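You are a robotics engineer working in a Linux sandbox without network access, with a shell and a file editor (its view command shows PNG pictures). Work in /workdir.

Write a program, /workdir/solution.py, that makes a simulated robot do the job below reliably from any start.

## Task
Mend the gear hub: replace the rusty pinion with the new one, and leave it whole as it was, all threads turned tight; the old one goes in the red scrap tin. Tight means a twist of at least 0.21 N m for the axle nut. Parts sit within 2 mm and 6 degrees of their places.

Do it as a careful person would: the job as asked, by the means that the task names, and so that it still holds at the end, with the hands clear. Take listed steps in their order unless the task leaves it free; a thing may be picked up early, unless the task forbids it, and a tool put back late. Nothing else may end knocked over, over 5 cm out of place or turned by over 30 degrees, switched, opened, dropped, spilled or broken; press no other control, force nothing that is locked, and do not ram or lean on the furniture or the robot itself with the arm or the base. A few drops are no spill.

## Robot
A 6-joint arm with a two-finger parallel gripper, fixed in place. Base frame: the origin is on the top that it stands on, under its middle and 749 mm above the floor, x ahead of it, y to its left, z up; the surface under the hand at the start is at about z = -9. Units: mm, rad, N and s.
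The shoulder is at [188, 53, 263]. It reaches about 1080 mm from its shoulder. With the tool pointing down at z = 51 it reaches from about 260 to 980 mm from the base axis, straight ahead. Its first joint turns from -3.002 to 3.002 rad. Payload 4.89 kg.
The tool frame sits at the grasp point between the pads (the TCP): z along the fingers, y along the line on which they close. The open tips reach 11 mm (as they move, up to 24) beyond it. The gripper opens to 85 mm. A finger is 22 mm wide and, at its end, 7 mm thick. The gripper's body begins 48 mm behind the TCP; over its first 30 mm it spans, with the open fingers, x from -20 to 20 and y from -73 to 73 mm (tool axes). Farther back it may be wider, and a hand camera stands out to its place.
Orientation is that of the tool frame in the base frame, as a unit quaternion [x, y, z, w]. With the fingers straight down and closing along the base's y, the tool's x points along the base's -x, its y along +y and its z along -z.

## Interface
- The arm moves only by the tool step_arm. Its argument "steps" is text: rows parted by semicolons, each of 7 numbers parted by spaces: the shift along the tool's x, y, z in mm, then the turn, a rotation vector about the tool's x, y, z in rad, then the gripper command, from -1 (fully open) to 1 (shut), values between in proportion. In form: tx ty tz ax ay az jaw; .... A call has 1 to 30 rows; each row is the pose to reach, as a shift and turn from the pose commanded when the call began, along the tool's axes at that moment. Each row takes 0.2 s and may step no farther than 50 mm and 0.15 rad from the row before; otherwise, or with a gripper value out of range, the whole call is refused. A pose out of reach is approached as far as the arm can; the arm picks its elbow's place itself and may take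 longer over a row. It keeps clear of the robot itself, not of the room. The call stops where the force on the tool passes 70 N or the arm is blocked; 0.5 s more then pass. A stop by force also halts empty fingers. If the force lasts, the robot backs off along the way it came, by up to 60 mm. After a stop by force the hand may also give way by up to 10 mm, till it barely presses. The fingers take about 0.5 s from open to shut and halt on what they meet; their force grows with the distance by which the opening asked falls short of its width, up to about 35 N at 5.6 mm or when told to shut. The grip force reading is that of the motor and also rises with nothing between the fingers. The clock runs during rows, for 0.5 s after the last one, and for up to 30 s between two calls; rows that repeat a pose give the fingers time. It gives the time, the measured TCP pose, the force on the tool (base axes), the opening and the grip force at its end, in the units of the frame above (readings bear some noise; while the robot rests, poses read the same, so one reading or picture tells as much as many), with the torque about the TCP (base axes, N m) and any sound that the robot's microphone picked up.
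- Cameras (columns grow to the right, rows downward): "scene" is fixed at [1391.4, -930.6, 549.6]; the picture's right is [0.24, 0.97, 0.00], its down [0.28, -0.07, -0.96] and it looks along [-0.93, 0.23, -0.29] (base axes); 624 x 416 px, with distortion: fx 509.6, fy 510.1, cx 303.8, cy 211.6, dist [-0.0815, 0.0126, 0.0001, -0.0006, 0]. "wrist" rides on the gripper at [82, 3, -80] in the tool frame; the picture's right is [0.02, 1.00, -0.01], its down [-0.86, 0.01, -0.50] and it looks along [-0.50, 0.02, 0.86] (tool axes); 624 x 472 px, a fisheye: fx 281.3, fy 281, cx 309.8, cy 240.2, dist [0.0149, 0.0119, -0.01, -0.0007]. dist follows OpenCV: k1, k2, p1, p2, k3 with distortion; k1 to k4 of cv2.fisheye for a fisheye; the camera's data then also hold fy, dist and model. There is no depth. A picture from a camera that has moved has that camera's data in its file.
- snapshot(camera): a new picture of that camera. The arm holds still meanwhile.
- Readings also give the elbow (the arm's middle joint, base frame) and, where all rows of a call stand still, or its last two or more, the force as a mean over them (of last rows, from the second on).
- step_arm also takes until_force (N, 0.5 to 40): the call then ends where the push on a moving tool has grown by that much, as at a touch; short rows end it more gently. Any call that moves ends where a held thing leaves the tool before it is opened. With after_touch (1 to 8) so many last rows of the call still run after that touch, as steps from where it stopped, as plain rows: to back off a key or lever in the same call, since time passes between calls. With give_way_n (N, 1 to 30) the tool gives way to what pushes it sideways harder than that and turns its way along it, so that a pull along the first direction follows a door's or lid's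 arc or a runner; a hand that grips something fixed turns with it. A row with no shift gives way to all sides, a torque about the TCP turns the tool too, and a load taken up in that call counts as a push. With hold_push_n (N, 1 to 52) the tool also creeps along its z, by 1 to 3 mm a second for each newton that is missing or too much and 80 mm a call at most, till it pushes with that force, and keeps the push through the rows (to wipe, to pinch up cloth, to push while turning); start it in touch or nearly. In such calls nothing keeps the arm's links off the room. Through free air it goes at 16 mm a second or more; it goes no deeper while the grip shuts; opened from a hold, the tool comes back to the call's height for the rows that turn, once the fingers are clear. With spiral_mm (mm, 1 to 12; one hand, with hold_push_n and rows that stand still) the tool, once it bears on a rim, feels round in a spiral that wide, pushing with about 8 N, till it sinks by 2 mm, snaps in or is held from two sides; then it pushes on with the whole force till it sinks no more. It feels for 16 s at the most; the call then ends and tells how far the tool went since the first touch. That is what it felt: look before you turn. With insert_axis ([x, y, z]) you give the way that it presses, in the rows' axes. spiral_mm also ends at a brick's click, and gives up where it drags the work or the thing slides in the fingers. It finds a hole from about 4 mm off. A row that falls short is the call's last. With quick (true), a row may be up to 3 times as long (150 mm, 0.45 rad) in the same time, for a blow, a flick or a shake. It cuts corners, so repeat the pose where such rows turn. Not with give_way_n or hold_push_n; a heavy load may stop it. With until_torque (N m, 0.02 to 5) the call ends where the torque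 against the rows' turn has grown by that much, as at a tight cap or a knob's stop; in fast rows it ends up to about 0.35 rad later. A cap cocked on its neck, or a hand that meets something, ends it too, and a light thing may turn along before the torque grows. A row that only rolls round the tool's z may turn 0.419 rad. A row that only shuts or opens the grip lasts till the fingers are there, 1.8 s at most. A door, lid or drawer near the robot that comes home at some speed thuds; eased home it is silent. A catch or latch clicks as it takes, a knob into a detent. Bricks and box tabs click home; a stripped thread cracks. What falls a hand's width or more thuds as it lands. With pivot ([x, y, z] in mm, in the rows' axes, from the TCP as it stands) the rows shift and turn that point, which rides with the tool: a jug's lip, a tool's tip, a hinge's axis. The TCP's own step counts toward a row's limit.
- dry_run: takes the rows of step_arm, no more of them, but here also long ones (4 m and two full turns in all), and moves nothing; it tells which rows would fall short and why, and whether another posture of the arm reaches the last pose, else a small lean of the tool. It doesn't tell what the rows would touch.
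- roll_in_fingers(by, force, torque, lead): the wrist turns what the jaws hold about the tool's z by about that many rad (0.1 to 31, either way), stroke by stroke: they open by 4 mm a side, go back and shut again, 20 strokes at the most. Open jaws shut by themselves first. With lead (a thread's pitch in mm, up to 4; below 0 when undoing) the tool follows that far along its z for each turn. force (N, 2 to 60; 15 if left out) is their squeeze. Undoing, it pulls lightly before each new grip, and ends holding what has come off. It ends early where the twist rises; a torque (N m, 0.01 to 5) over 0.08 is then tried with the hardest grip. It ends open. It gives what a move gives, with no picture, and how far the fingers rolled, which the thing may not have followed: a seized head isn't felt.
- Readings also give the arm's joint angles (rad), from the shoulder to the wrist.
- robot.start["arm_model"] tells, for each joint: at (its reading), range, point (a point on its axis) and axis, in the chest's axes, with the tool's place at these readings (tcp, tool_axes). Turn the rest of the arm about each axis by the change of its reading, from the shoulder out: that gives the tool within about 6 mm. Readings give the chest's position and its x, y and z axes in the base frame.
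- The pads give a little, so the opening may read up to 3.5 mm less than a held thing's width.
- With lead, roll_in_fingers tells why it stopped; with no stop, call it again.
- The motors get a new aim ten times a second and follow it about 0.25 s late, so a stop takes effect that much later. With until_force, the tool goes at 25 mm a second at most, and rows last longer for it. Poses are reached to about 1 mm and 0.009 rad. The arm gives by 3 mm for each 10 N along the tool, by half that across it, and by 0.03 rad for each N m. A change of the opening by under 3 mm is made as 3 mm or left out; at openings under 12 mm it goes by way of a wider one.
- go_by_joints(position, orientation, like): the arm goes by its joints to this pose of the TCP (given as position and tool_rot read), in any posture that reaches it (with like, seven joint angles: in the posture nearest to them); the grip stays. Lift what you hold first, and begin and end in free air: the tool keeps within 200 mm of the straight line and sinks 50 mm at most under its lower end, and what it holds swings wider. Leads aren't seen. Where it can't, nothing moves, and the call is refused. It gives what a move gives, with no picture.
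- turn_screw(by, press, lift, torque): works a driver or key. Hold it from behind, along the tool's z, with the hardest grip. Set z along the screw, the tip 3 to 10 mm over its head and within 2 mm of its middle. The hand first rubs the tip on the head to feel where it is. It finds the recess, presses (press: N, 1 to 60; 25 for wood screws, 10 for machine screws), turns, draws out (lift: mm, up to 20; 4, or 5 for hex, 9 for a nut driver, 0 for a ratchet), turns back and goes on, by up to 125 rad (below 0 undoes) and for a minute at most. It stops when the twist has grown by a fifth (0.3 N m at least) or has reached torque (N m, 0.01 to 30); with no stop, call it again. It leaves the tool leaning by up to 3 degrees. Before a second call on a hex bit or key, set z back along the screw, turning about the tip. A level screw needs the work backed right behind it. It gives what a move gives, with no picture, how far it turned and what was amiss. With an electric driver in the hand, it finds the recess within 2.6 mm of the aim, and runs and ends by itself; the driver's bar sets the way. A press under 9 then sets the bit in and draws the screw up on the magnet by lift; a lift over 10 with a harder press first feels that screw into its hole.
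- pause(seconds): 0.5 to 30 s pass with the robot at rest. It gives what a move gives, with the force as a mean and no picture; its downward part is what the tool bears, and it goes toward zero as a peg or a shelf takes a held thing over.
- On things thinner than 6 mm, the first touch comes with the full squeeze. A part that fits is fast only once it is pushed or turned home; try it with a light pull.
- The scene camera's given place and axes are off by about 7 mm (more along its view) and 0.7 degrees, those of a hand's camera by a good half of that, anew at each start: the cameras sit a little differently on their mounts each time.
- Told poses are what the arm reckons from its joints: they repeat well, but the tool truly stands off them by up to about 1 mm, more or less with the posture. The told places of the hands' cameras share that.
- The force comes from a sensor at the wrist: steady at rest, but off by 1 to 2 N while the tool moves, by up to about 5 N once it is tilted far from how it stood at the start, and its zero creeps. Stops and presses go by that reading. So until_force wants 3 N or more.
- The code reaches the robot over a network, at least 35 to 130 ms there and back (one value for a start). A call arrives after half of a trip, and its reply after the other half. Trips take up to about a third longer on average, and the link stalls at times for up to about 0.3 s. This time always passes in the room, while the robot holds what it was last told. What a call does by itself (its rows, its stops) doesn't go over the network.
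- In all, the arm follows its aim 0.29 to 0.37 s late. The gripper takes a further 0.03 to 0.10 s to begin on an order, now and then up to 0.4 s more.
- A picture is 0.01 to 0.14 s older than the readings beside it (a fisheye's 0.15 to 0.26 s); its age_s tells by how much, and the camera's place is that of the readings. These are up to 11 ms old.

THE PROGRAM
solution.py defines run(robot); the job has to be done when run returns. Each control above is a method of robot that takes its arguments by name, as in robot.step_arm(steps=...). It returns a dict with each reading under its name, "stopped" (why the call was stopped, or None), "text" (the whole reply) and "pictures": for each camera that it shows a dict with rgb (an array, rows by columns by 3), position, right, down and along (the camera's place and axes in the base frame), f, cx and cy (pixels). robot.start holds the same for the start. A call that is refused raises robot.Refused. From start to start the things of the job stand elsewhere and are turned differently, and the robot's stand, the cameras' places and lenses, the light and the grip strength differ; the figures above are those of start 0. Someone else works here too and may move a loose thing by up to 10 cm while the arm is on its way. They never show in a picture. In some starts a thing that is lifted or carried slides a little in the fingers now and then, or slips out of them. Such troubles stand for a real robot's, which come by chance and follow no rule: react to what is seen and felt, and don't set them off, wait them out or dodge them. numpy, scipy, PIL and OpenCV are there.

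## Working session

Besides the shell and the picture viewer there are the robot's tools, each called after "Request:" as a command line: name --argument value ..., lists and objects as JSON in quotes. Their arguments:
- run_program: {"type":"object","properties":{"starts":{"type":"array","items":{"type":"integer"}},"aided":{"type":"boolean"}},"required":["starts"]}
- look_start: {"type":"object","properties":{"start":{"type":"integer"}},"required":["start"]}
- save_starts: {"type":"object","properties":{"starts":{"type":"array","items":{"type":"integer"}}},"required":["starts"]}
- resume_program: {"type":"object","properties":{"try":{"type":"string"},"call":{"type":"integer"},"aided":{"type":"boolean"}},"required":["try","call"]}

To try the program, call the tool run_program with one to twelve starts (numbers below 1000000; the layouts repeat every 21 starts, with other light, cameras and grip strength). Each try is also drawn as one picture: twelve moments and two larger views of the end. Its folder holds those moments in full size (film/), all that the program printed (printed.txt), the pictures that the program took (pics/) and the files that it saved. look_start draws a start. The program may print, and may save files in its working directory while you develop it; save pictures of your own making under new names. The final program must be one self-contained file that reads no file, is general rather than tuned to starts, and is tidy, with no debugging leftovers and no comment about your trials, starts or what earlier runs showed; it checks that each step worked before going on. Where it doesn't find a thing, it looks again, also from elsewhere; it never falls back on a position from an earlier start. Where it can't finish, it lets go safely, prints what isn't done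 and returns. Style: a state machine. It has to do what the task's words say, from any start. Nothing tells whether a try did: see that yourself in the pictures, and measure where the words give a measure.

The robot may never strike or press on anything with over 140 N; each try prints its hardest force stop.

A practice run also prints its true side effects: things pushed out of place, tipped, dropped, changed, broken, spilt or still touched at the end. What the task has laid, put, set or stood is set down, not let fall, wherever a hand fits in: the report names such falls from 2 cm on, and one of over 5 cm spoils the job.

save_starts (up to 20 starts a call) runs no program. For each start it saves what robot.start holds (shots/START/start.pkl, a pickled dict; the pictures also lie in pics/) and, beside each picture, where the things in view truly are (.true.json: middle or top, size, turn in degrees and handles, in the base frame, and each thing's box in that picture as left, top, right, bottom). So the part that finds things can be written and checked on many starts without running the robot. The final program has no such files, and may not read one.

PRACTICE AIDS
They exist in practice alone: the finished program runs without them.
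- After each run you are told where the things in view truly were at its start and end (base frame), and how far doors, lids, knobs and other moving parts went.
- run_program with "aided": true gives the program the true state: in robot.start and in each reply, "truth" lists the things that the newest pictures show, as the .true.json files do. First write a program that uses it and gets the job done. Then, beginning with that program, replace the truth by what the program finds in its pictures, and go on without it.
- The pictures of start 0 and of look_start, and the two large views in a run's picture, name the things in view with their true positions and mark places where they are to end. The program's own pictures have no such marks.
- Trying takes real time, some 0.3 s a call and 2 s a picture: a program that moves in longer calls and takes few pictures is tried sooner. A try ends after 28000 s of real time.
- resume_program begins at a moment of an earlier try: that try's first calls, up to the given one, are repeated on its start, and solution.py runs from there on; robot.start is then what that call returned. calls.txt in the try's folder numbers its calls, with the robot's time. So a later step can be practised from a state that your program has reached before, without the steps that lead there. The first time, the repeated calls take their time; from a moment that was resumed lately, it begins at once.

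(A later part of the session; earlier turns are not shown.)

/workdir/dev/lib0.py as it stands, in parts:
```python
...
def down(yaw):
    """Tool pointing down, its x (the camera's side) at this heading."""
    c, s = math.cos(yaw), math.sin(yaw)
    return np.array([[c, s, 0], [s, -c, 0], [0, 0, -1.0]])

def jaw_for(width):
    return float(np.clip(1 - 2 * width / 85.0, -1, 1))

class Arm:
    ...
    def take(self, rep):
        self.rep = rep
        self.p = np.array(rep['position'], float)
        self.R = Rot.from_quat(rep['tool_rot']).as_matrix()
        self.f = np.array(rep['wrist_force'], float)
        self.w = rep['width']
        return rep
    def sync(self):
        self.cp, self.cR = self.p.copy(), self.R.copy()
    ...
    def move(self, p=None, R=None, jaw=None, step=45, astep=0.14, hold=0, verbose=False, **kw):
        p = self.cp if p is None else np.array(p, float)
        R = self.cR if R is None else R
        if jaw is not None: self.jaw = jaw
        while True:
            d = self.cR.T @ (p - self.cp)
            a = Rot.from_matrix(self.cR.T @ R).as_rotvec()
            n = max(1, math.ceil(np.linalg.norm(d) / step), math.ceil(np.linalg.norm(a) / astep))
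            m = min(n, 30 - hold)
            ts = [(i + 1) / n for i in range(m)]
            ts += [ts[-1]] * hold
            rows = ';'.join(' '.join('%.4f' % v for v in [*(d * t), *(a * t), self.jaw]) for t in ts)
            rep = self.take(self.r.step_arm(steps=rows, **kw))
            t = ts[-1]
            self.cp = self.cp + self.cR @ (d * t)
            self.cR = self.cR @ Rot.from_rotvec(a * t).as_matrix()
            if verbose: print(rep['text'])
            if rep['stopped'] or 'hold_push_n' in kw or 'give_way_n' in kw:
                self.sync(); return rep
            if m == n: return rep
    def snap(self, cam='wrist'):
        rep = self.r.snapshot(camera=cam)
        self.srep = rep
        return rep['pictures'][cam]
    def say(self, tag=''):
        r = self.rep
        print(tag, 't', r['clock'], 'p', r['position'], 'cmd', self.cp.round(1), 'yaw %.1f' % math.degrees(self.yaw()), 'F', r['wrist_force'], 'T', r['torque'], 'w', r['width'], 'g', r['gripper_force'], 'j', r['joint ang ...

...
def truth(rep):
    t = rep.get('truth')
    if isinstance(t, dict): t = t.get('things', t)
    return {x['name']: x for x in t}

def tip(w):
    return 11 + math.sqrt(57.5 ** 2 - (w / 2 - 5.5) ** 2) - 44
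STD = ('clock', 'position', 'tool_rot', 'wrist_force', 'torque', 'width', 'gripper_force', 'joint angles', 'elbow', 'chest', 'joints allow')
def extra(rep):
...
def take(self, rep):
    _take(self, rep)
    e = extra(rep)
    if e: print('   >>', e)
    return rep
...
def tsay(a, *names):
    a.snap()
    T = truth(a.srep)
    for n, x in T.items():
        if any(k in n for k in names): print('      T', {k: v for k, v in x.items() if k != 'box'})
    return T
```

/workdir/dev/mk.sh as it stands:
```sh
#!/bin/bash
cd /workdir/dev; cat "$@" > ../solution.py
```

View /workdir/runs/003_start3/film.png

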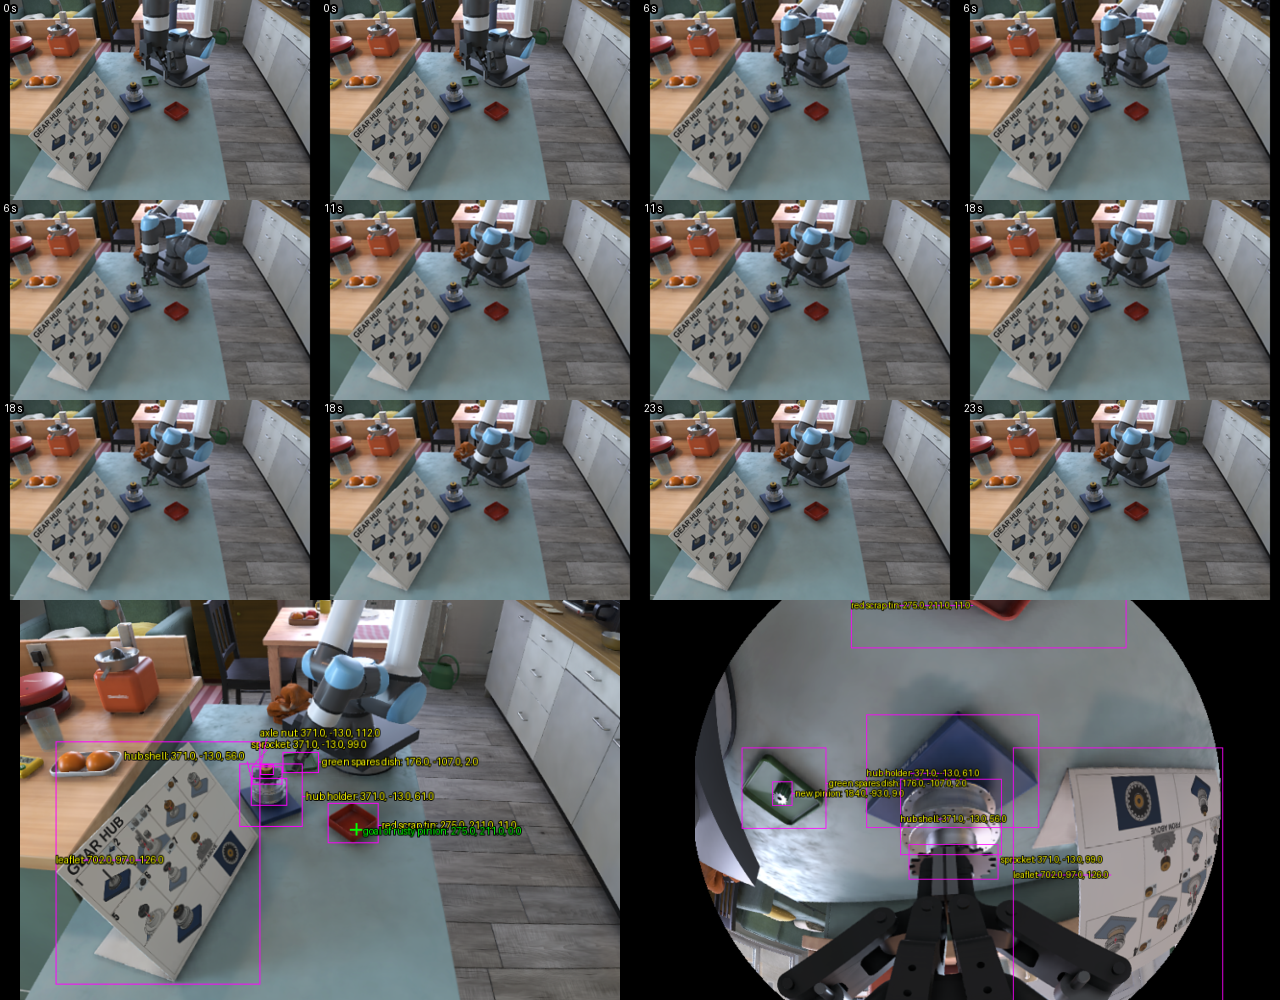

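```bash
cd /workdir/dev; cat > cam0.py <<'EOF'
import numpy as np, cv2, json, pickle
from PIL import Image
def project(c, P):
    P = np.asarray(P, float)
    d = P - np.asarray(c['position'])
    x, y, z = d @ np.asarray(c['right']), d @ np.asarray(c['down']), d @ np.asarray(c['along'])
    k = c['dist']
    if c['model'] == 'fisheye':
        r = np.hypot(x, y) + 1e-9; t = np.arctan2(r, z); t2 = t * t
        s = t * (1 + t2 * (k[0] + t2 * (k[1] + t2 * (k[2] + t2 * k[3])))) / r
        s = np.where(t < 1.3, s, 1e3)
        u, v = x * s, y * s
    else:
        z = np.maximum(z, 1e-3); a, b = x / z, y / z; r2 = np.minimum(a * a + b * b, 1.5)
        s = 1 + r2 * (k[0] + r2 * (k[1] + r2 * k[4]))
        u = a * s + 2 * k[2] * a * b + k[3] * (r2 + 2 * a * a); v = b * s + k[2] * (r2 + 2 * b * b) + 2 * k[3] * a * b
    return np.stack([c['f'] * u + c['cx'], c['fy'] * v + c['cy']], -1)
def topview(c, cx, cy, z, half, res, interp=cv2.INTER_CUBIC):
    g = np.arange(-half, half + 1e-6, res)
    X, Y = np.meshgrid(cx + g, cy - g)
    uv = project(c, np.stack([X, Y, np.full_like(X, z)], -1)).astype(np.float32)
    return cv2.remap(c['rgb'], uv[..., 0], uv[..., 1], interp)
def load(f):
    c = json.load(open(f[:-4] + '.json')); c['rgb'] = np.array(Image.open(f).convert('RGB'))
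    for k in ('position','right','down','along','dist'): c[k]=np.array(c[k],float)
    return c
def grid(ims, cols, out):
    H = max(i.shape[0] for i in ims); W = max(i.shape[1] for i in ims)
    m = np.zeros((H * ((len(ims) + cols - 1) // cols), W * min(cols,len(ims)), 3), np.uint8)
    for k, i in enumerate(ims):
        if i.ndim == 2: i = np.dstack([i]*3)
        m[(k // cols) * H:(k // cols) * H + i.shape[0], (k % cols) * W:(k % cols) * W + i.shape[1]] = i
    Image.fromarray(m).save(out)
def things(s):
    T={}
    for c in ('scene','wrist'):
        for t in json.load(open(f'/workdir/shots/{s}/pics/000_{c}.true.json'))['things']: T[t['name']]=t
    return T
EOF
python3 -c "
from cam0 import *
ims=[]
for s in range(20):
    d=pickle.load(open(f'../shots/{s}/start.pkl','rb'))
    im=topview(d['pictures']['scene'],300,0,-5,900,5).copy()
    px=lambda p:(int((p[0]-300+900)/5),int((900-p[1])/5))
    cv2.circle(im,px((60,0)),3,(255,255,0),-1); cv2.circle(im,px((60,0)),50,(255,255,0),1);cv2.circle(im,px((60,0)),160,(255,255,0),1)
    cv2.circle(im,px(d['position']),3,(255,0,255),-1)
    cv2.putText(im,str(s),(5,20),0,0.7,(255,255,255),2)
    ims.append(im)
grid(ims,5,'/tmp/a.png')
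"
```

```text
(no output)
```

View /tmp/a.png

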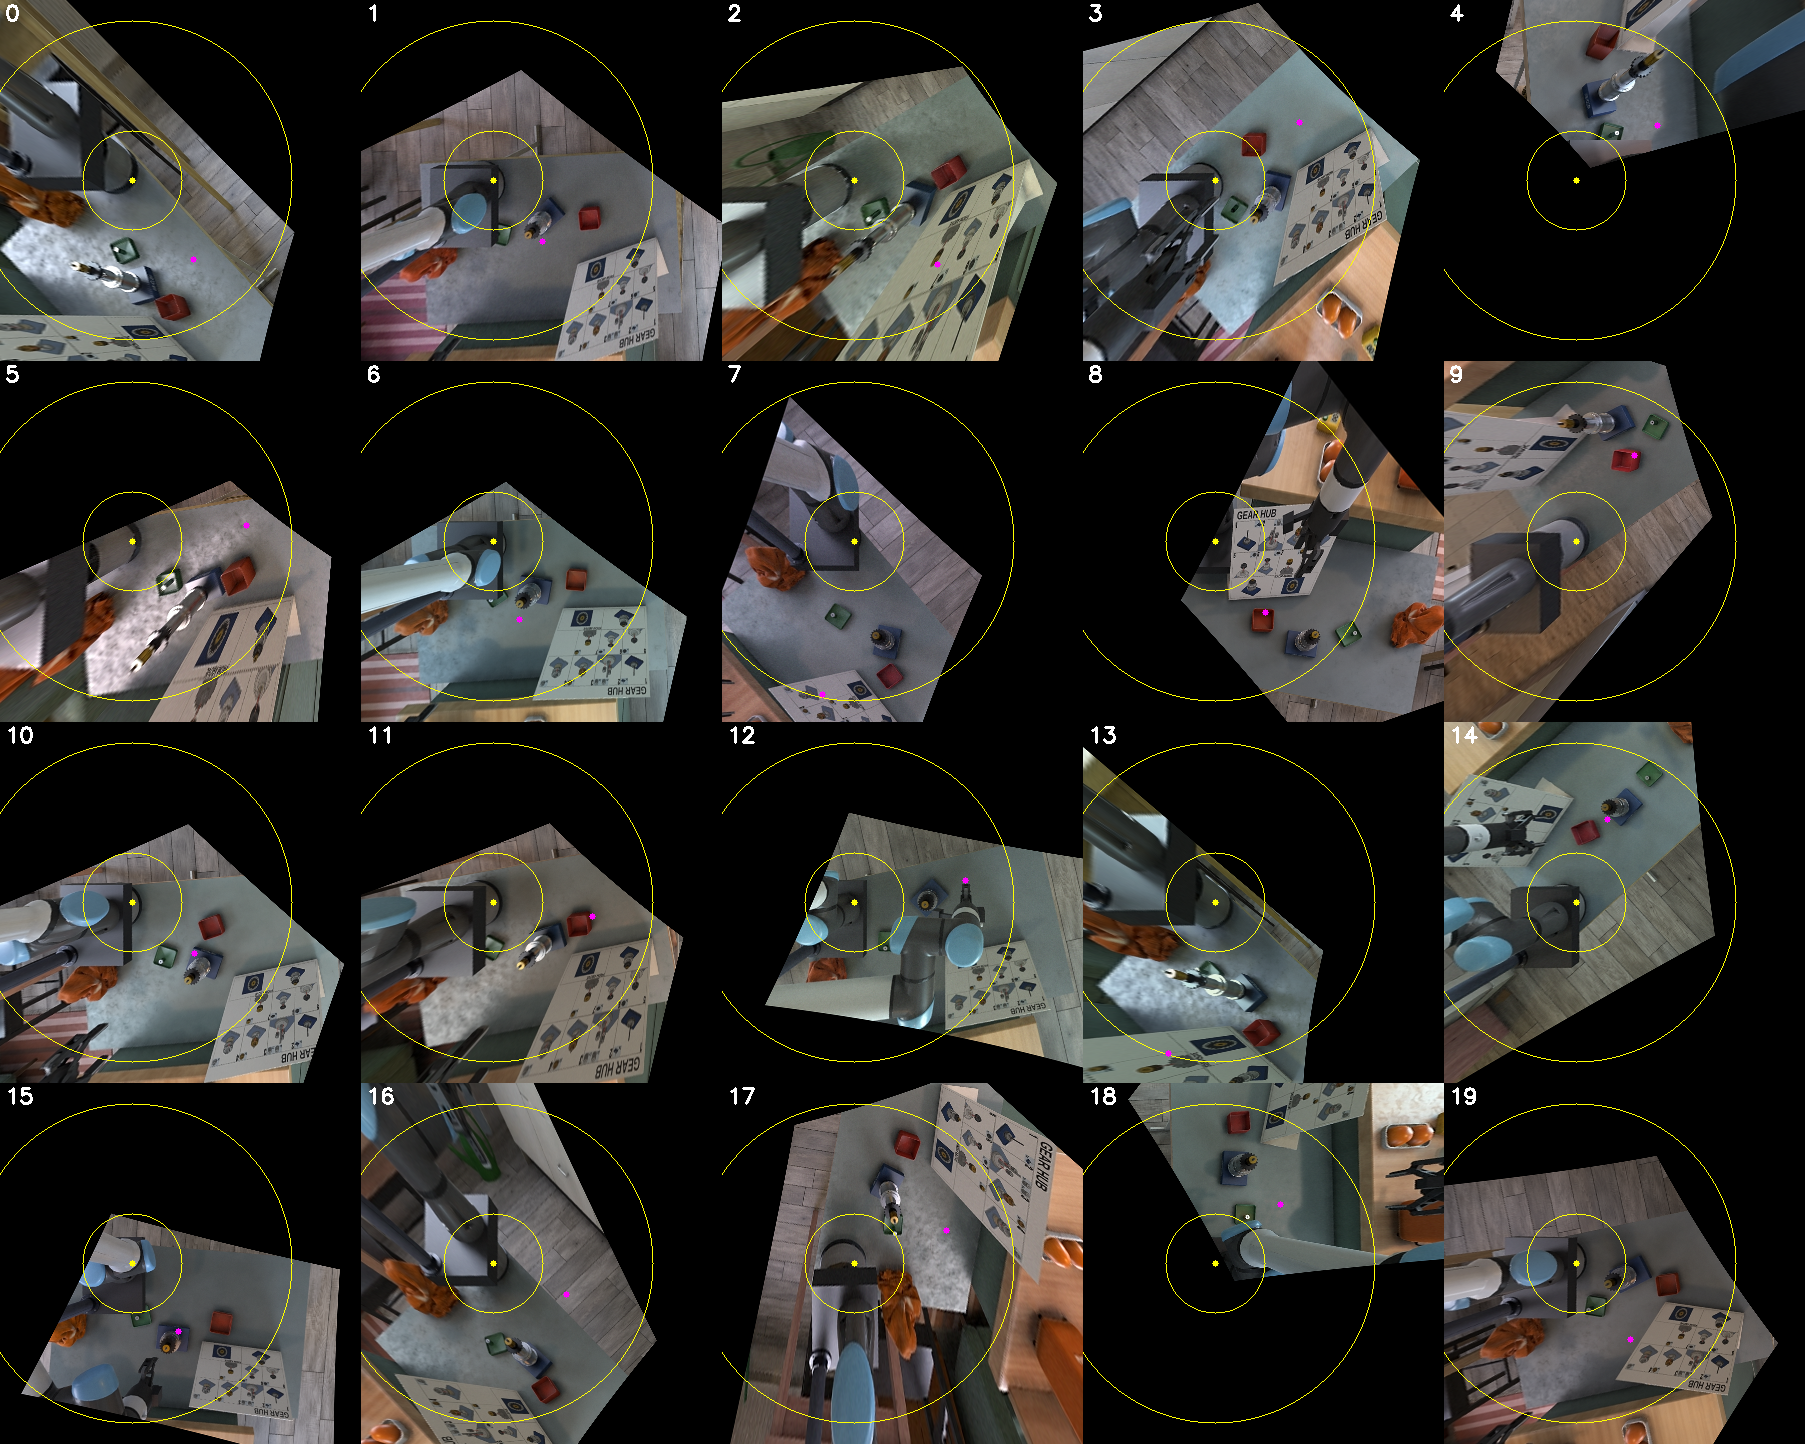

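```bash
cd /workdir/dev; python3 - <<'EOF'
s=open('lib0.py').read()
s=s.replace("if rep['stopped'] or 'hold_push_n'","if rep['stopped'] or 'out of reach' in rep['text'] or 'hold_push_n'")
open('lib0.py','w').write(s)
EOF
cat > e2.py <<'EOF'
def run(robot):
    a = Arm(robot)
    T = truth(robot.start)
    H = np.array(T['hub holder']['centre'])
    n = math.radians(161)
    a.move([H[0], H[1], 200], down(n)); a.say()
    r = robot.dry_run(steps='0 0 20 0 0 0 -1; 200 0 50 0 0 0 -1; 300 0 150 0 0 0 -1; 0 0 0 0 0 3 -1'); print({k: v for k, v in r.items() if k != 'truth'})
    z = T['axle nut']['foot_top_z'][0] + 2.5 + tip(31)
    a.move([H[0], H[1], z], down(n), jaw=jaw_for(45), hold=2); a.say(); a.snap()
    a.move(jaw=1, hold=3); a.say(); tsay(a, 'nut')
    a.move(jaw=jaw_for(40), hold=1); a.say()
    a.take(robot.roll_in_fingers(by=-6.283, lead=-1.5, force=25)); a.sync(); a.say(); tsay(a, 'nut', 'holder')
    print({k: v for k, v in a.rep.items() if k not in ('truth', 'text')})
    a.take(robot.roll_in_fingers(by=-6.283, lead=-1.5, force=25)); a.sync(); a.say(); tsay(a, 'nut', 'holder')
    a.take(robot.roll_in_fingers(by=-31, lead=-1.5, force=25)); a.sync(); a.say(); tsay(a, 'nut', 'holder')
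EOF
./mk.sh lib0.py e2.py
```

```text
(no output)
```

Request:
run_program --starts '[10]' --aided true

```text
start 10: the program ran to its end; ended at 155 s after 13 calls; force stops 0; side effects: the hand isn't clear of hub nut; picture: runs/004_start10/film.png
truly, at the start (base frame, mm): hub holder middle [431.0, -279.0, 52.0], turned 161.0 degrees; new pinion middle [225.0, -264.0, 4.0], turned 91.0 degrees; hub shell middle [431.0, -279.0, 48.0], turned 161.0 degrees; sprocket middle [431.0, -279.0, 88.0], turned 161.0 degrees; axle nut middle [431.0, -279.0, 99.0], turned 161.0 degrees; hub scrap top [470.0, -100.0, -5.0], turned -161.0 degrees; green spares dish middle [236.0, -249.0, -2.0], turned 162.0 degrees; red scrap tin middle [470.0, -100.0, 6.0], turned -161.0 degrees
truly, at the end (base frame, mm): hub holder middle [431.0, -279.0, 52.0], turned 161.0 degrees; new pinion middle [225.0, -264.0, 4.0], turned 91.0 degrees; hub shell middle [431.0, -279.0, 48.0], turned 161.0 degrees; sprocket middle [431.0, -279.0, 88.0], turned 161.0 degrees; axle nut middle [431.0, -279.0, 103.0], turned -80.0 degrees; hub scrap top [470.0, -100.0, -5.0], turned -161.0 degrees; red scrap tin middle [470.0, -100.0, 6.0], turned -161.0 degrees; green spares dish middle [236.0, -249.0, -2.0], turned 162.0 degrees; leaflet middle [796.0, -402.0, 124.0], turned -168.0 degrees; orange half middle [539.0, -702.0, 174.0], turned -121.0 degrees
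78.9, 119.5] cmd [ 431.  -279.   119.1] yaw 161.2 F [0.4, -0.3, 0.7] T [0.09, 0.06, 0.01] w 28.4 g 43.1 j -0.937 -0.609 None
      T {'name': 'axle nut', 'centre': [431.0, -279.0, 99.0], 'size': [30.0, 29.0, 12.0], 'yaw': 161.0, 'tilt': 0, 'foot_top_z': [93.0, 105.0]}
   >> mean force: [0.68, -0.23, 0.37]
 t 6.7 p [431.2, -278.9, 119.4] cmd [ 431.  -279.   119.1] yaw 161.2 F [0.6, -0.2, 0.3] T [0.02, 0.08, 0.01] w 39.6 g 0.0 j -0.937 -0.609 None
   >> mean force: [1.48, 0.68, -0.43] | fingers rolled: -6.283 | strokes: 4
 t 44.0 p [430.8, -278.8, 120.3] cmd [ 430.8 -278.8  120.3] yaw 160.8 F [1.3, 0.4, -0.4] T [-0.06, 0.18, 0.0] w 43.6 g 0.0 j -0.935 -0.599 None
      T {'name': 'hub holder', 'centre': [431.0, -279.0, 52.0], 'size': [150.0, 112.0, 121.0], 'yaw': 161.0, 'tilt': 0, 'foot_top_z': [-8.0, 113.0]}
      T {'name': 'axle nut', 'centre': [431.0, -279.0, 100.0], 'size': [30.0, 29.0, 12.0], 'yaw': 160.0, 'tilt': 0, 'foot_top_z': [94.0, 106.0]}
{'stopped': None, 'clock': 44.0, 'position': [430.8, -278.8, 120.3], 'tool_rot': [0.167, 0.986, -0.003, 0.001], 'wrist_force': [1.3, 0.4, -0.4], 'mean force': [1.48, 0.68, -0.43], 'torque': [-0.06, 0.18, 0.0], 'width': 43.6, 'gripper_force': 0.0, 'joint angles': [-0.935, 0.253, 0.0, 2.239, 2.498, 1.574, -0.599], 'elbow': [129.1, -81.9, 674.2], 'chest position': [-0.2, -0.0, 263.1], 'chest axes': [[1.0, 0.0, 0.0], [0.0, 1.0, 0.0], [0.0, 0.0, 1.0]], 'fingers rolled': -6.283, 'strokes': 4, 'pictures': {}}
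   >> mean force: [1.16, 0.25, 0.33] | fingers rolled: -6.283 | strokes: 4
 t 83.1 p [431.4, -278.8, 121.8] cmd [ 431.4 -278.8  121.8] yaw 160.5 F [1.2, 0.4, 0.5] T [-0.07, 0.17, -0.01] w 43.6 g 0.1 j -0.932 -0.593 None
      T {'name': 'hub holder', 'centre': [431.0, -279.0, 52.0], 'size': [150.0, 112.0, 121.0], 'yaw': 161.0, 'tilt': 0, 'foot_top_z': [-8.0, 113.0]}
      T {'name': 'axle nut', 'centre': [431.0, -279.0, 101.0], 'size': [30.0, 29.0, 12.0], 'yaw': 160.0, 'tilt': 0, 'foot_top_z': [95.0, 107.0]}
   >> mean force: [0.83, -0.27, 0.0] | fingers rolled: -14.661 | strokes: 6
 t 154.6 p [430.6, -277.9, 125.1] cmd [ 430.6 -277.9  125.1] yaw -79.9 F [0.8, -0.2, 0.1] T [0.03, 0.09, 0.0] w 43.6 g 0.1 j -0.941 -2.688 None
      T {'name': 'hub holder', 'centre': [431.0, -279.0, 52.0], 'size': [150.0, 112.0, 121.0], 'yaw': 161.0, 'tilt': 0, 'foot_top_z': [-8.0, 113.0]}
      T {'name': 'axle nut', 'centre': [431.0, -279.0, 103.0], 'size': [30.0, 29.0, 12.0], 'yaw': -80.0, 'tilt': 0, 'foot_top_z': [97.0, 109.0]}
```

```bash
cd /workdir/runs/; head -8 $(ls -d * | tail -1)/printed.txt | cut -c1-1500; cat $(ls -d * | tail -1)/calls.txt
```

```text
 t 1.6 p [431.3, -278.9, 199.5] cmd [ 431. -279.  200.] yaw 161.2 F [0.9, -0.5, -0.2] T [0.06, 0.12, 0.01] w 85.2 g 0.0 j -0.935 -0.607 None
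{'stopped': None, 'text': "would fall short: row 3, 4 (row 3: the arm would meet the robot's body; short by 99.0 mm and 0.0 rad; another posture of the arm reaches the last pose)", 'would fall short': "row 3, 4 (row 3: the arm would meet the robot's body; short by 99.0 mm and 0.0 rad; another posture of the arm reaches the last pose)", 'pictures': {}}
   >> mean force: [1.0, -0.34, -0.03]
 t 3.2 p [431.2, -279.0, 119.3] cmd [ 431.  -279.   119.1] yaw 161.2 F [0.6, 0.2, 0.5] T [-0.04, 0.08, 0.01] w 45.2 g 0.1 j -0.937 -0.609 None
   >> mean force: [0.54, -0.13, 0.61]
 t 5.2 p [431.2, -278.9, 119.5] cmd [ 431.  -279.   119.1] yaw 161.2 F [0.4, -0.3, 0.7] T [0.09, 0.06, 0.01] w 28.4 g 43.1 j -0.937 -0.609 None
      T {'name': 'axle nut', 'centre': [431.0, -279.0, 99.0], 'size': [30.0, 29.0, 12.0], 'yaw': 161.0, 'tilt': 0, 'foot_top_z': [93.0, 105.0]}
   >> mean force: [0.68, -0.23, 0.37]
1 1.6 s step_arm
2 1.7 s dry_run
3 3.2 s step_arm
4 3.4 s snapshot
5 5.2 s step_arm
6 5.3 s snapshot
7 6.7 s step_arm
8 44.0 s roll_in_fingers
9 44.2 s snapshot
10 83.1 s roll_in_fingers
11 83.2 s snapshot
12 154.6 s roll_in_fingers
13 154.7 s snapshot
```

```bash
cd /workdir/dev; cat > e3.py <<'EOF'
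def run(robot):
    a = Arm(robot)
    for i in range(5):
        a.take(robot.roll_in_fingers(by=-31, lead=-1.0, force=25)); a.sync(); a.say(); tsay(a, 'nut')
        if a.rep['stopped']: break
EOF
./mk.sh lib0.py e3.py
```

```text
(no output)
```

Request:
resume_program --try "004_start10" --call 12 --aided true

```text
start 10: the program ran to its end; ended at 450 s after 10 calls; force stops 1, the hardest at 70 N; side effects: hub holder is still touched; picture: runs/005_start10/film.png
truly, at the start (base frame, mm): hub holder middle [431.0, -279.0, 52.0], turned 161.0 degrees; new pinion middle [225.0, -264.0, 4.0], turned 91.0 degrees; hub shell middle [431.0, -279.0, 48.0], turned 161.0 degrees; sprocket middle [431.0, -279.0, 88.0], turned 161.0 degrees; axle nut middle [431.0, -279.0, 99.0], turned 161.0 degrees; hub scrap top [470.0, -100.0, -5.0], turned -161.0 degrees; green spares dish middle [236.0, -249.0, -2.0], turned 162.0 degrees; red scrap tin middle [470.0, -100.0, 6.0], turned -161.0 degrees
truly, at the end (base frame, mm): hub holder middle [431.0, -278.0, 52.0], turned 161.0 degrees; new pinion middle [225.0, -264.0, 4.0], turned 91.0 degrees; hub shell middle [431.0, -278.0, 48.0], turned 161.0 degrees; sprocket middle [431.0, -278.0, 88.0], turned 161.0 degrees; axle nut middle [431.0, -278.0, 105.0], turned 83.0 degrees; hub scrap top [470.0, -100.0, -5.0], turned -161.0 degrees; red scrap tin middle [470.0, -100.0, 6.0], turned -161.0 degrees; green spares dish middle [236.0, -249.0, -2.0], turned 162.0 degrees; leaflet middle [796.0, -402.0, 124.0], turned -168.0 degrees; orange half middle [539.0, -702.0, 174.0], turned -121.0 degrees
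   >> mean force: [0.83, -0.27, 0.0] | fingers rolled: -14.661 | strokes: 6
   >> mean force: [0.61, -0.04, 0.3] | fingers rolled: -12.566 | strokes: 5
 t 218.7 p [431.0, -278.4, 126.5] cmd [ 431.  -278.4  126.5] yaw -79.8 F [0.7, -0.1, 0.4] T [0.0, 0.08, 0.0] w 43.6 g 0.2 j -0.941 -2.69 None
      T {'name': 'axle nut', 'centre': [431.0, -279.0, 105.0], 'size': [30.0, 29.0, 12.0], 'yaw': -80.0, 'tilt': 0, 'foot_top_z': [98.0, 111.0]}
   >> mean force: [0.45, 0.12, 0.51] | fingers rolled: -7.645 | strokes: 7
 t 287.9 p [431.4, -278.7, 128.0] cmd [ 431.4 -278.7  128. ] yaw -178.3 F [0.6, 0.1, 0.6] T [-0.04, 0.09, 0.0] w 42.8 g 0.0 j -0.941 -0.97 None
      T {'name': 'axle nut', 'centre': [431.0, -278.0, 105.0], 'size': [30.0, 29.0, 12.0], 'yaw': -48.0, 'tilt': 0, 'foot_top_z': [98.0, 111.0]}
   >> mean force: [0.58, 0.08, 0.54] | fingers rolled: -11.188 | strokes: 7
 t 351.4 p [430.7, -278.4, 129.7] cmd [ 430.7 -278.4  129.7] yaw -77.7 F [0.7, 0.2, 0.8] T [-0.03, 0.11, 0.0] w 44.4 g 0.1 j -0.942 -2.73 None
      T {'name': 'axle nut', 'centre': [431.0, -278.0, 105.0], 'size': [30.0, 29.0, 12.0], 'yaw': -159.0, 'tilt': 0, 'foot_top_z': [98.0, 111.0]}
   >> mean force: [0.94, -0.11, 0.27] | fingers rolled: -7.121 | strokes: 8
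 t 427.5 p [430.4, -278.0, 131.6] cmd [ 430.4 -278.   131.6] yaw 164.1 F [0.9, 0.0, 0.4] T [-0.02, 0.13, 0.0] w 44.0 g 0.2 j -0.944 -0.668 None
      T {'name': 'axle nut', 'centre': [431.0, -278.0, 105.0], 'size': [30.0, 29.0, 12.0], 'yaw': -33.0, 'tilt': 0, 'foot_top_z': [98.0, 111.0]}
   >> stops so far: 1, the hardest at 70 N | stopped: the force on the tool passed its limit at 70 N (the readings are from after the stop); the commanded pose is now the measured one | fingers rolled: -1.92 | strokes: 2
 t 450.1 p [430.4, -279.1, 136.4] cmd [ 430.4 -279.1  136.4] yaw 94.1 F [1.1, 1.8, 2.7] T [-0.06, 0.13, 0.01] w 6.0 g 0.0 j -0.946 0.553 the force on the tool passed its limit at 70 N (the readings are from after the stop); the commanded pose is now the measured one
      T {'name': 'axle nut', 'centre': [431.0, -278.0, 105.0], 'size': [30.0, 29.0, 12.0], 'yaw': 83.0, 'tilt': 0, 'foot_top_z': [98.0, 111.0]}
```

```bash
cd /workdir/dev; cat >> lib0.py <<'EOF'

def rows_call(a, rows, **kw):
    """rows: (dx, dy, dz, roll, jaw) in tool axes"""
    txt = ';'.join('%.3f %.3f %.3f 0 0 %.4f %.4f' % tuple(r) for r in rows)
    rep = a.take(a.r.step_arm(steps=txt, **kw))
    r = rows[-1]; a.jaw = r[4]
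    if rep['stopped'] or 'out of reach' in rep['text'] or 'hold_push_n' in kw or 'give_way_n' in kw: a.sync()
    else:
        a.cp = a.cp + a.cR @ np.array(r[:3]); a.cR = a.cR @ Rot.from_rotvec([0, 0, r[3]]).as_matrix()
    return rep
def roll_rows(by, dz, jaw, step=0.41):
    n = max(1, math.ceil(abs(by) / step))
    return [(0, 0, dz * (i + 1) / n, by * (i + 1) / n, jaw) for i in range(n)]
def j7(a): return a.rep['joint angles'][-1]
EOF
cat > e4.py <<'EOF'
def run(robot):
    a = Arm(robot)
    T = truth(robot.start)
    H = np.array(T['hub holder']['centre']) + [0, 0.4, 0]
    n = math.radians(161)
    a.move([H[0], H[1], 170], down(n), jaw=jaw_for(42)); a.say()
    z = T['axle nut']['foot_top_z'][0] + 2.0 + tip(31)
    a.move([H[0], H[1], z], down(n)); a.say()
    op = jaw_for(40)
    for i in range(9):
        by = 2.9 - j7(a)
        rows_call(a, ([(0, 0, 1.5, 0, op)] if i else []) + [(0, 0, 1.5 * (i > 0), r[3], op) for r in roll_rows(by, 0, op)] + [(0, 0, 1.5 * (i > 0), by, op), (0, 0, 1.5 * (i > 0), by, 1)]); a.say('grip')
        f0 = a.f[2]
        rows_call(a, roll_rows(-5.8, -0.92, 1) + [(0, 0, -2.42, -5.8, 1)]); a.say('turn')
        if i > 3: tsay(a, 'nut')
        if i > 3 and a.f[2] > -1.5: break
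    a.move(a.cp + [0, 0, 30], until_force=8); a.say('lift'); tsay(a, 'nut', 'holder')
    a.move(a.cp + [0, 0, 30], down(n))
    a.move([330, -100, a.cp[2]])
    a.move([330, -100, -8 + 2 + tip(31) + 10]); a.say()
    a.move(a.cp - [0, 0, 20], until_force=4); a.say('down'); 
    a.move(jaw=-1); a.say()
    a.move(a.cp + [0, 0, 40]); tsay(a, 'nut')
    a.move(a.cp + [0, 0, 120])
    a.move([H[0], H[1], 150]); tsay(a, 'sprocket', 'holder')
    nv = np.array([math.cos(n), math.sin(n), 0])
    a.move(np.array([H[0], H[1], 130]) - 70 * nv); tsay(a, 'sprocket', 'holder')
EOF
./mk.sh lib0.py e4.py
```

```text
(no output)
```

Request:
run_program --starts '[10]' --aided true

```text
start 10: the program ran to its end; ended at 80 s after 33 calls; force stops 1, the hardest at 93 N; side effects: the hand isn't clear of hub nut; picture: runs/006_start10/film.png
truly, at the start (base frame, mm): hub holder middle [431.0, -279.0, 52.0], turned 161.0 degrees; new pinion middle [225.0, -264.0, 4.0], turned 91.0 degrees; hub shell middle [431.0, -279.0, 48.0], turned 161.0 degrees; sprocket middle [431.0, -279.0, 88.0], turned 161.0 degrees; axle nut middle [431.0, -279.0, 99.0], turned 161.0 degrees; hub scrap top [470.0, -100.0, -5.0], turned -161.0 degrees; green spares dish middle [236.0, -249.0, -2.0], turned 162.0 degrees; red scrap tin middle [470.0, -100.0, 6.0], turned -161.0 degrees
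truly, at the end (base frame, mm): hub holder middle [431.0, -279.0, 52.0], turned 161.0 degrees; new pinion middle [225.0, -264.0, 4.0], turned 91.0 degrees; hub shell middle [431.0, -279.0, 48.0], turned 161.0 degrees; sprocket carrier middle [431.0, -279.0, 80.0], turned 161.0 degrees; sprocket middle [431.0, -279.0, 88.0], turned 161.0 degrees; axle nut middle [431.0, -279.0, 105.0], turned -52.0 degrees; hub scrap top [470.0, -100.0, -5.0], turned -161.0 degrees; red scrap tin middle [470.0, -100.0, 6.0], turned -161.0 degrees; green spares dish middle [236.0, -249.0, -2.0], turned 162.0 degrees; leaflet middle [796.0, -402.0, 124.0], turned -168.0 degrees; orange half middle [539.0, -702.0, 174.0], turned -121.0 degrees; orange dish middle [542.0, -738.0, 159.0], turned -86.0 degrees
0, 12.0], 'yaw': -33.0, 'tilt': 0, 'foot_top_z': [101.0, 113.0]}
lift t 66.7 p [431.3, -278.6, 156.4] cmd [ 431.  -278.6  156.6] yaw -67.8 F [1.1, 0.1, -0.5] T [-0.02, 0.14, 0.0] w 28.4 g 43.7 j -0.937 -2.897 None
      T {'name': 'hub holder', 'centre': [431.0, -279.0, 52.0], 'size': [150.0, 112.0, 121.0], 'yaw': 161.0, 'tilt': 0, 'foot_top_z': [-8.0, 113.0]}
      T {'name': 'axle nut', 'centre': [431.0, -278.0, 137.0], 'size': [30.0, 29.0, 12.0], 'yaw': -33.0, 'tilt': 0, 'foot_top_z': [131.0, 143.0]}
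   >> stopped in row 4: the held thing left the tool; the commanded pose is now the measured one
 t 71.4 p [329.1, -100.1, 27.8] cmd [ 330.  -100.    27.6] yaw -94.3 F [1.4, 0.0, 0.5] T [-0.01, 0.19, 0.01] w 0.0 g 30.1 j -0.841 -2.337 None
   >> stops so far: 1, the hardest at 93 N | stopped in row 1: the force on the tool passed its limit at 93 N (the readings are from after the stop); the commanded pose is now the measured one
down t 72.9 p [329.4, -100.7, 16.6] cmd [ 329.4 -100.7   16.6] yaw -94.3 F [1.2, -0.5, 2.7] T [0.02, 0.12, 0.01] w 0.0 g 30.2 j -0.843 -2.339 stopped in row 1: the force on the tool passed its limit at 93 N (the readings are from after the stop); the commanded pose is now the measured one
   >> mean force: [0.58, 0.19, 0.79] | stops so far: 1, the hardest at 93 N
 t 74.5 p [329.2, -100.4, 15.0] cmd [ 329.4 -100.7   16.6] yaw -94.3 F [0.5, 0.0, 0.3] T [0.0, 0.08, 0.0] w 85.2 g 0.1 j -0.841 -2.339 None
   >> stops so far: 1, the hardest at 93 N
      T {'name': 'axle nut', 'centre': [431.0, -279.0, 105.0], 'size': [30.0, 29.0, 12.0], 'yaw': -52.0, 'tilt': 0, 'foot_top_z': [98.0, 111.0]}
   >> stops so far: 1, the hardest at 93 N
   >> stops so far: 1, the hardest at 93 N
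      T {'name': 'hub holder', 'centre': [431.0, -279.0, 52.0], 'size': [150.0, 112.0, 121.0], 'yaw': 161.0, 'tilt': 0, 'foot_top_z': [-8.0, 113.0]}
      T {'name': 'sprocket', 'centre': [431.0, -279.0, 88.0], 'size': [70.0, 70.0, 11.0], 'yaw': 161.0, 'tilt': 0, 'foot_top_z': [82.0, 93.0]}
   >> stops so far: 1, the hardest at 93 N
      T {'name': 'hub holder', 'centre': [431.0, -279.0, 52.0], 'size': [150.0, 112.0, 121.0], 'yaw': 161.0, 'tilt': 0, 'foot_top_z': [-8.0, 113.0]}
      T {'name': 'sprocket carrier', 'centre': [431.0, -279.0, 80.0], 'size': [44.0, 44.0, 26.0], 'yaw': 161.0, 'tilt': 0, 'foot_top_z': [67.0, 93.0]}
      T {'name': 'sprocket', 'centre': [431.0, -279.0, 88.0], 'size': [70.0, 70.0, 11.0], 'yaw': 161.0, 'tilt': 0, 'foot_top_z': [82.0, 93.0]}
```

```bash
cd /workdir/runs/; grep -v "mean force" $(ls -d * | tail -1)/printed.txt | cut -c1-250 | head -24; tail -1 $(ls -d * | tail -1)/calls.txt
```

```text
 t 1.8 p [431.2, -278.9, 170.5] cmd [ 431.  -278.6  170. ] yaw 161.0 F [1.4, -0.6, 0.8] T [0.07, 0.19, 0.01] w 42.0 g 0.0 j -0.937 -0.606 None
 t 2.9 p [431.6, -279.0, 119.2] cmd [ 431.  -278.6  118.6] yaw 161.0 F [0.5, 0.2, 0.1] T [-0.05, 0.06, 0.01] w 42.0 g 0.0 j -0.937 -0.606 None
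grip t 6.5 p [431.5, -279.2, 119.0] cmd [ 431.  -278.6  118.6] yaw -40.1 F [-0.7, -0.6, 0.6] T [-0.07, 0.04, -0.01] w 30.0 g 43.5 j -0.937 2.902 None
turn t 10.5 p [431.1, -279.3, 119.8] cmd [ 431.  -278.6  121. ] yaw -67.6 F [1.3, -0.7, -2.7] T [0.02, 0.11, -0.02] w 30.0 g 43.5 j -0.939 -2.902 None
grip t 15.5 p [431.1, -279.2, 119.6] cmd [ 431.  -278.6  119.5] yaw -40.2 F [1.0, 0.4, 0.6] T [0.01, 0.08, -0.03] w 29.2 g 44.1 j -0.939 2.904 None
turn t 19.5 p [431.1, -279.3, 120.4] cmd [ 431.  -278.6  122. ] yaw -67.7 F [1.1, -1.6, -5.1] T [0.02, 0.16, -0.03] w 29.2 g 43.9 j -0.939 -2.899 None
grip t 24.5 p [431.0, -279.1, 120.4] cmd [ 431.  -278.6  120.5] yaw -40.1 F [1.7, 0.4, 1.3] T [0.04, 0.12, -0.03] w 28.8 g 43.8 j -0.937 2.904 None
turn t 28.4 p [431.2, -278.9, 121.5] cmd [ 431.  -278.6  122.9] yaw -67.6 F [1.8, -1.3, -5.7] T [0.01, 0.15, -0.03] w 28.8 g 44.0 j -0.937 -2.902 None
grip t 33.4 p [431.5, -279.3, 121.6] cmd [ 431.  -278.6  121.4] yaw -40.2 F [1.3, -0.8, 0.5] T [0.07, 0.22, -0.01] w 29.6 g 43.6 j -0.939 2.904 None
turn t 37.4 p [431.3, -279.3, 122.3] cmd [ 431.  -278.6  123.8] yaw -67.8 F [1.1, -0.8, -5.7] T [-0.07, -0.01, -0.02] w 29.6 g 43.9 j -0.939 -2.897 None
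grip t 42.4 p [431.2, -279.1, 122.3] cmd [ 431.  -278.6  122.3] yaw -39.8 F [1.3, 0.4, 0.2] T [-0.07, 0.16, -0.01] w 30.0 g 43.1 j -0.939 2.897 None
turn t 46.4 p [431.1, -279.2, 123.2] cmd [ 431.  -278.6  124.7] yaw -67.6 F [1.2, -0.6, -3.5] T [-0.02, 0.11, -0.02] w 30.0 g 44.1 j -0.939 -2.902 None
      T {'name': 'axle nut', 'centre': [431.0, -279.0, 103.0], 'size': [30.0, 29.0, 12.0], 'yaw': 22.0, 'tilt': 0, 'foot_top_z': [97.0, 109.0]}
grip t 51.5 p [431.3, -279.4, 123.2] cmd [ 431.  -278.6  123.2] yaw -39.9 F [0.9, -0.5, 0.5] T [0.06, 0.1, -0.02] w 29.6 g 44.3 j -0.939 2.899 None
turn t 55.5 p [431.3, -279.4, 124.0] cmd [ 431.  -278.6  125.6] yaw -67.6 F [1.4, -0.5, -2.5] T [-0.02, 0.1, -0.02] w 29.6 g 44.1 j -0.939 -2.902 None
      T {'name': 'axle nut', 'centre': [431.0, -279.0, 104.0], 'size': [30.0, 29.0, 12.0], 'yaw': -5.0, 'tilt': 0, 'foot_top_z': [98.0, 110.0]}
grip t 60.6 p [431.5, -279.4, 123.7] cmd [ 431.  -278.6  124.1] yaw -40.4 F [1.0, 0.7, -0.3] T [-0.05, 0.08, 0.0] w 28.4 g 44.1 j -0.939 2.906 None
turn t 64.5 p [431.3, -279.0, 126.6] cmd [ 431.  -278.6  126.6] yaw -67.7 F [1.5, -0.2, -1.1] T [0.03, 0.21, -0.02] w 28.4 g 43.6 j -0.937 -2.899 None
      T {'name': 'axle nut', 'centre': [431.0, -278.0, 107.0], 'size': [30.0, 29.0, 12.0], 'yaw': -33.0, 'tilt': 0, 'foot_top_z': [101.0, 113.0]}
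lift t 66.7 p [431.3, -278.6, 156.4] cmd [ 431.  -278.6  156.6] yaw -67.8 F [1.1, 0.1, -0.5] T [-0.02, 0.14, 0.0] w 28.4 g 43.7 j -0.937 -2.897 None
      T {'name': 'hub holder', 'centre': [431.0, -279.0, 52.0], 'size': [150.0, 112.0, 121.0], 'yaw': 161.0, 'tilt': 0, 'foot_top_z': [-8.0, 113.0]}
      T {'name': 'axle nut', 'centre': [431.0, -278.0, 137.0], 'size': [30.0, 29.0, 12.0], 'yaw': -33.0, 'tilt': 0, 'foot_top_z': [131.0, 143.0]}
   >> stopped in row 4: the held thing left the tool; the commanded pose is now the measured one
 t 71.4 p [329.1, -100.1, 27.8] cmd [ 330.  -100.    27.6] yaw -94.3 F [1.4, 0.0, 0.5] T [-0.01, 0.19, 0.01] w 0.0 g 30.1 j -0.841 -2.337 None
33 80.4 s snapshot
```

```bash
cd /workdir/dev; sed -i "s/'chest', 'joints allow')/'chest', 'joints allow', 'mean force', 'stops so far')/" lib0.py; cat > e5.py <<'EOF'
n = math.radians(161); nv = np.array([math.cos(n), math.sin(n), 0]); H = np.array([430.8, -278.8, 0]); TZ = -8
def pick(a, xy, ztip, w, op=12, top=215):
    a.move([xy[0], xy[1], max(a.cp[2], 150)], down(n), jaw=jaw_for(w + op))
    z = ztip + tip(w)
    a.move([xy[0], xy[1], z + 8]); 
    a.move([xy[0], xy[1], z], step=2, until_force=5); a.say('at')
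    a.move(jaw=1); a.say('grip')
    a.move(a.cp + [0, 0, 6], step=1.5, until_force=25); a.say('lift')
    if a.rep['stopped']: raise SystemExit
    a.move(a.cp + [0, 0, 24], step=5, until_force=25); a.say('lift')
    if a.rep['stopped']: raise SystemExit
    a.move([a.cp[0], a.cp[1], top], step=20); a.say('up')
    if a.rep['stopped']: raise SystemExit
    return z
def place(a, xy, z):
    a.move([xy[0], xy[1], a.cp[2]])
    if a.rep['stopped']: raise SystemExit
    a.move([xy[0], xy[1], z + 5]); 
    a.move(a.cp - [0, 0, 10], step=1, until_force=4); a.say('down')
    a.move(jaw=-1)
    a.move(a.cp + [0, 0, 30]); 
def views(a, z, *names):
    a.move([a.cp[0], a.cp[1], 160])
    a.move([H[0], H[1], 160]);
    a.move([H[0], H[1], z]); tsay(a, *names)
    a.move(np.array([H[0], H[1], z]) - 70 * nv); a.snap()
    a.move([a.cp[0], a.cp[1], 160])
def run(robot):
  try:
    a = Arm(robot)
    z = pick(a, H, 99, 30, top=170)
    place(a, (330, -100), z - 98.5 + TZ); tsay(a, 'nut')
    a.move([a.cp[0], a.cp[1], 160])
    z = pick(a, H, 78, 70, top=170); tsay(a, 'sprocket'); a.snap('scene')
    place(a, (330, -450), z - 82 + TZ); tsay(a, 'sprocket')
    views(a, 115, 'carrier')
    z = pick(a, H, 76, 44, top=185); tsay(a, 'carrier', 'shell'); a.snap('scene')
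    place(a, (220, -450), z - 67 + TZ); tsay(a, 'carrier')
    views(a, 110, 'shell', 'ring', 'gear')
  except SystemExit:
    tsay(a, '')
EOF
./mk.sh lib0.py e5.py
```

```text
(no output)
```

Request:
resume_program --try "006_start10" --call 32 --aided true

```text
start 10: the program ran to its end; ended at 154 s after 58 calls; force stops 1, the hardest at 93 N; side effects: none; picture: runs/007_start10/film.png
truly, at the start (base frame, mm): hub holder middle [431.0, -279.0, 52.0], turned 161.0 degrees; new pinion middle [225.0, -264.0, 4.0], turned 91.0 degrees; hub shell middle [431.0, -279.0, 48.0], turned 161.0 degrees; sprocket middle [431.0, -279.0, 88.0], turned 161.0 degrees; axle nut middle [431.0, -279.0, 99.0], turned 161.0 degrees; hub scrap top [470.0, -100.0, -5.0], turned -161.0 degrees; green spares dish middle [236.0, -249.0, -2.0], turned 162.0 degrees; red scrap tin middle [470.0, -100.0, 6.0], turned -161.0 degrees
truly, at the end (base frame, mm): hub holder middle [431.0, -279.0, 52.0], turned 161.0 degrees; new pinion middle [225.0, -264.0, 4.0], turned 91.0 degrees; gear ring middle [431.0, -279.0, 48.0], turned 161.0 degrees; hub shell middle [431.0, -279.0, 48.0], turned 161.0 degrees; sprocket carrier middle [220.0, -449.0, 5.0], turned 161.0 degrees; sprocket middle [330.0, -450.0, -3.0], turned 161.0 degrees; axle nut middle [330.0, -100.0, -2.0], turned -53.0 degrees; hub scrap top [470.0, -100.0, -5.0], turned -161.0 degrees; red scrap tin middle [470.0, -100.0, 6.0], turned -161.0 degrees; green spares dish middle [236.0, -249.0, -2.0], turned 162.0 degrees; leaflet middle [796.0, -402.0, 124.0], turned -168.0 degrees; orange half middle [539.0, -702.0, 174.0], turned -121.0 degrees; orange dish middle [542.0, -738.0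, 159.0], turned -86.0 degrees
ce on the tool changed by as much as was asked; the commanded pose now lies on the row's line, as far along as the tool got
      T {'name': 'sprocket carrier', 'centre': [431.0, -279.0, 80.0], 'size': [44.0, 44.0, 26.0], 'yaw': 161.0, 'tilt': 0, 'foot_top_z': [67.0, 93.0]}
      T {'name': 'sprocket', 'centre': [330.0, -450.0, -3.0], 'size': [70.0, 70.0, 11.0], 'yaw': 161.0, 'tilt': 0, 'foot_top_z': [-8.0, 3.0]}
      T {'name': 'sprocket carrier', 'centre': [431.0, -279.0, 80.0], 'size': [44.0, 44.0, 26.0], 'yaw': 161.0, 'tilt': 0, 'foot_top_z': [67.0, 93.0]}
at t 131.4 p [431.4, -278.9, 98.3] cmd [ 430.8 -278.8   98.1] yaw 161.0 F [0.8, -0.2, 0.7] T [0.02, 0.13, 0.01] w 56.0 g 0.1 j -0.935 -0.606 None
grip t 133.2 p [431.5, -278.8, 98.5] cmd [ 430.8 -278.8   98.1] yaw 161.0 F [0.8, 0.0, 0.6] T [-0.03, 0.12, 0.02] w 44.0 g 43.4 j -0.935 -0.606 None
lift t 134.8 p [431.2, -278.8, 104.3] cmd [ 430.8 -278.8  104.1] yaw 161.0 F [0.8, 0.2, -1.0] T [-0.04, 0.11, -0.01] w 44.0 g 44.2 j -0.935 -0.606 None
lift t 136.6 p [431.6, -278.6, 128.5] cmd [ 430.8 -278.8  128.1] yaw 161.0 F [1.3, 0.4, -1.4] T [-0.08, 0.18, -0.02] w 44.0 g 44.0 j -0.935 -0.606 None
up t 137.9 p [431.2, -278.6, 185.1] cmd [ 430.8 -278.8  185. ] yaw 161.0 F [1.3, 0.0, -1.9] T [-0.01, 0.18, -0.02] w 44.0 g 43.8 j -0.935 -0.606 None
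      T {'name': 'hub shell', 'centre': [431.0, -279.0, 48.0], 'size': [90.0, 90.0, 52.0], 'yaw': 161.0, 'tilt': 0, 'foot_top_z': [22.0, 74.0]}
      T {'name': 'sprocket carrier', 'centre': [431.0, -278.0, 166.0], 'size': [44.0, 44.0, 26.0], 'yaw': 161.0, 'tilt': 0, 'foot_top_z': [153.0, 179.0]}
   >> stopped in row 7: the force on the tool changed by as much as was asked; the commanded pose now lies on the row's line, as far along as the tool got
down t 144.0 p [220.2, -449.5, 23.5] cmd [ 220.2 -449.5   23.5] yaw 161.0 F [0.8, -0.3, 0.4] T [0.02, 0.1, 0.02] w 44.0 g 43.4 j -1.513 -1.182 stopped in row 7: the force on the tool changed by as much as was asked; the commanded pose now lies on the row's line, as far along as the tool got
      T {'name': 'sprocket carrier', 'centre': [220.0, -449.0, 5.0], 'size': [44.0, 44.0, 26.0], 'yaw': 161.0, 'tilt': 0, 'foot_top_z': [-8.0, 18.0]}
      T {'name': 'gear ring', 'centre': [431.0, -279.0, 48.0], 'size': [67.0, 67.0, 37.0], 'yaw': 161.0, 'tilt': 0, 'foot_top_z': [29.0, 67.0]}
      T {'name': 'hub shell', 'centre': [431.0, -279.0, 48.0], 'size': [90.0, 90.0, 52.0], 'yaw': 161.0, 'tilt': 0, 'foot_top_z': [22.0, 74.0]}
```

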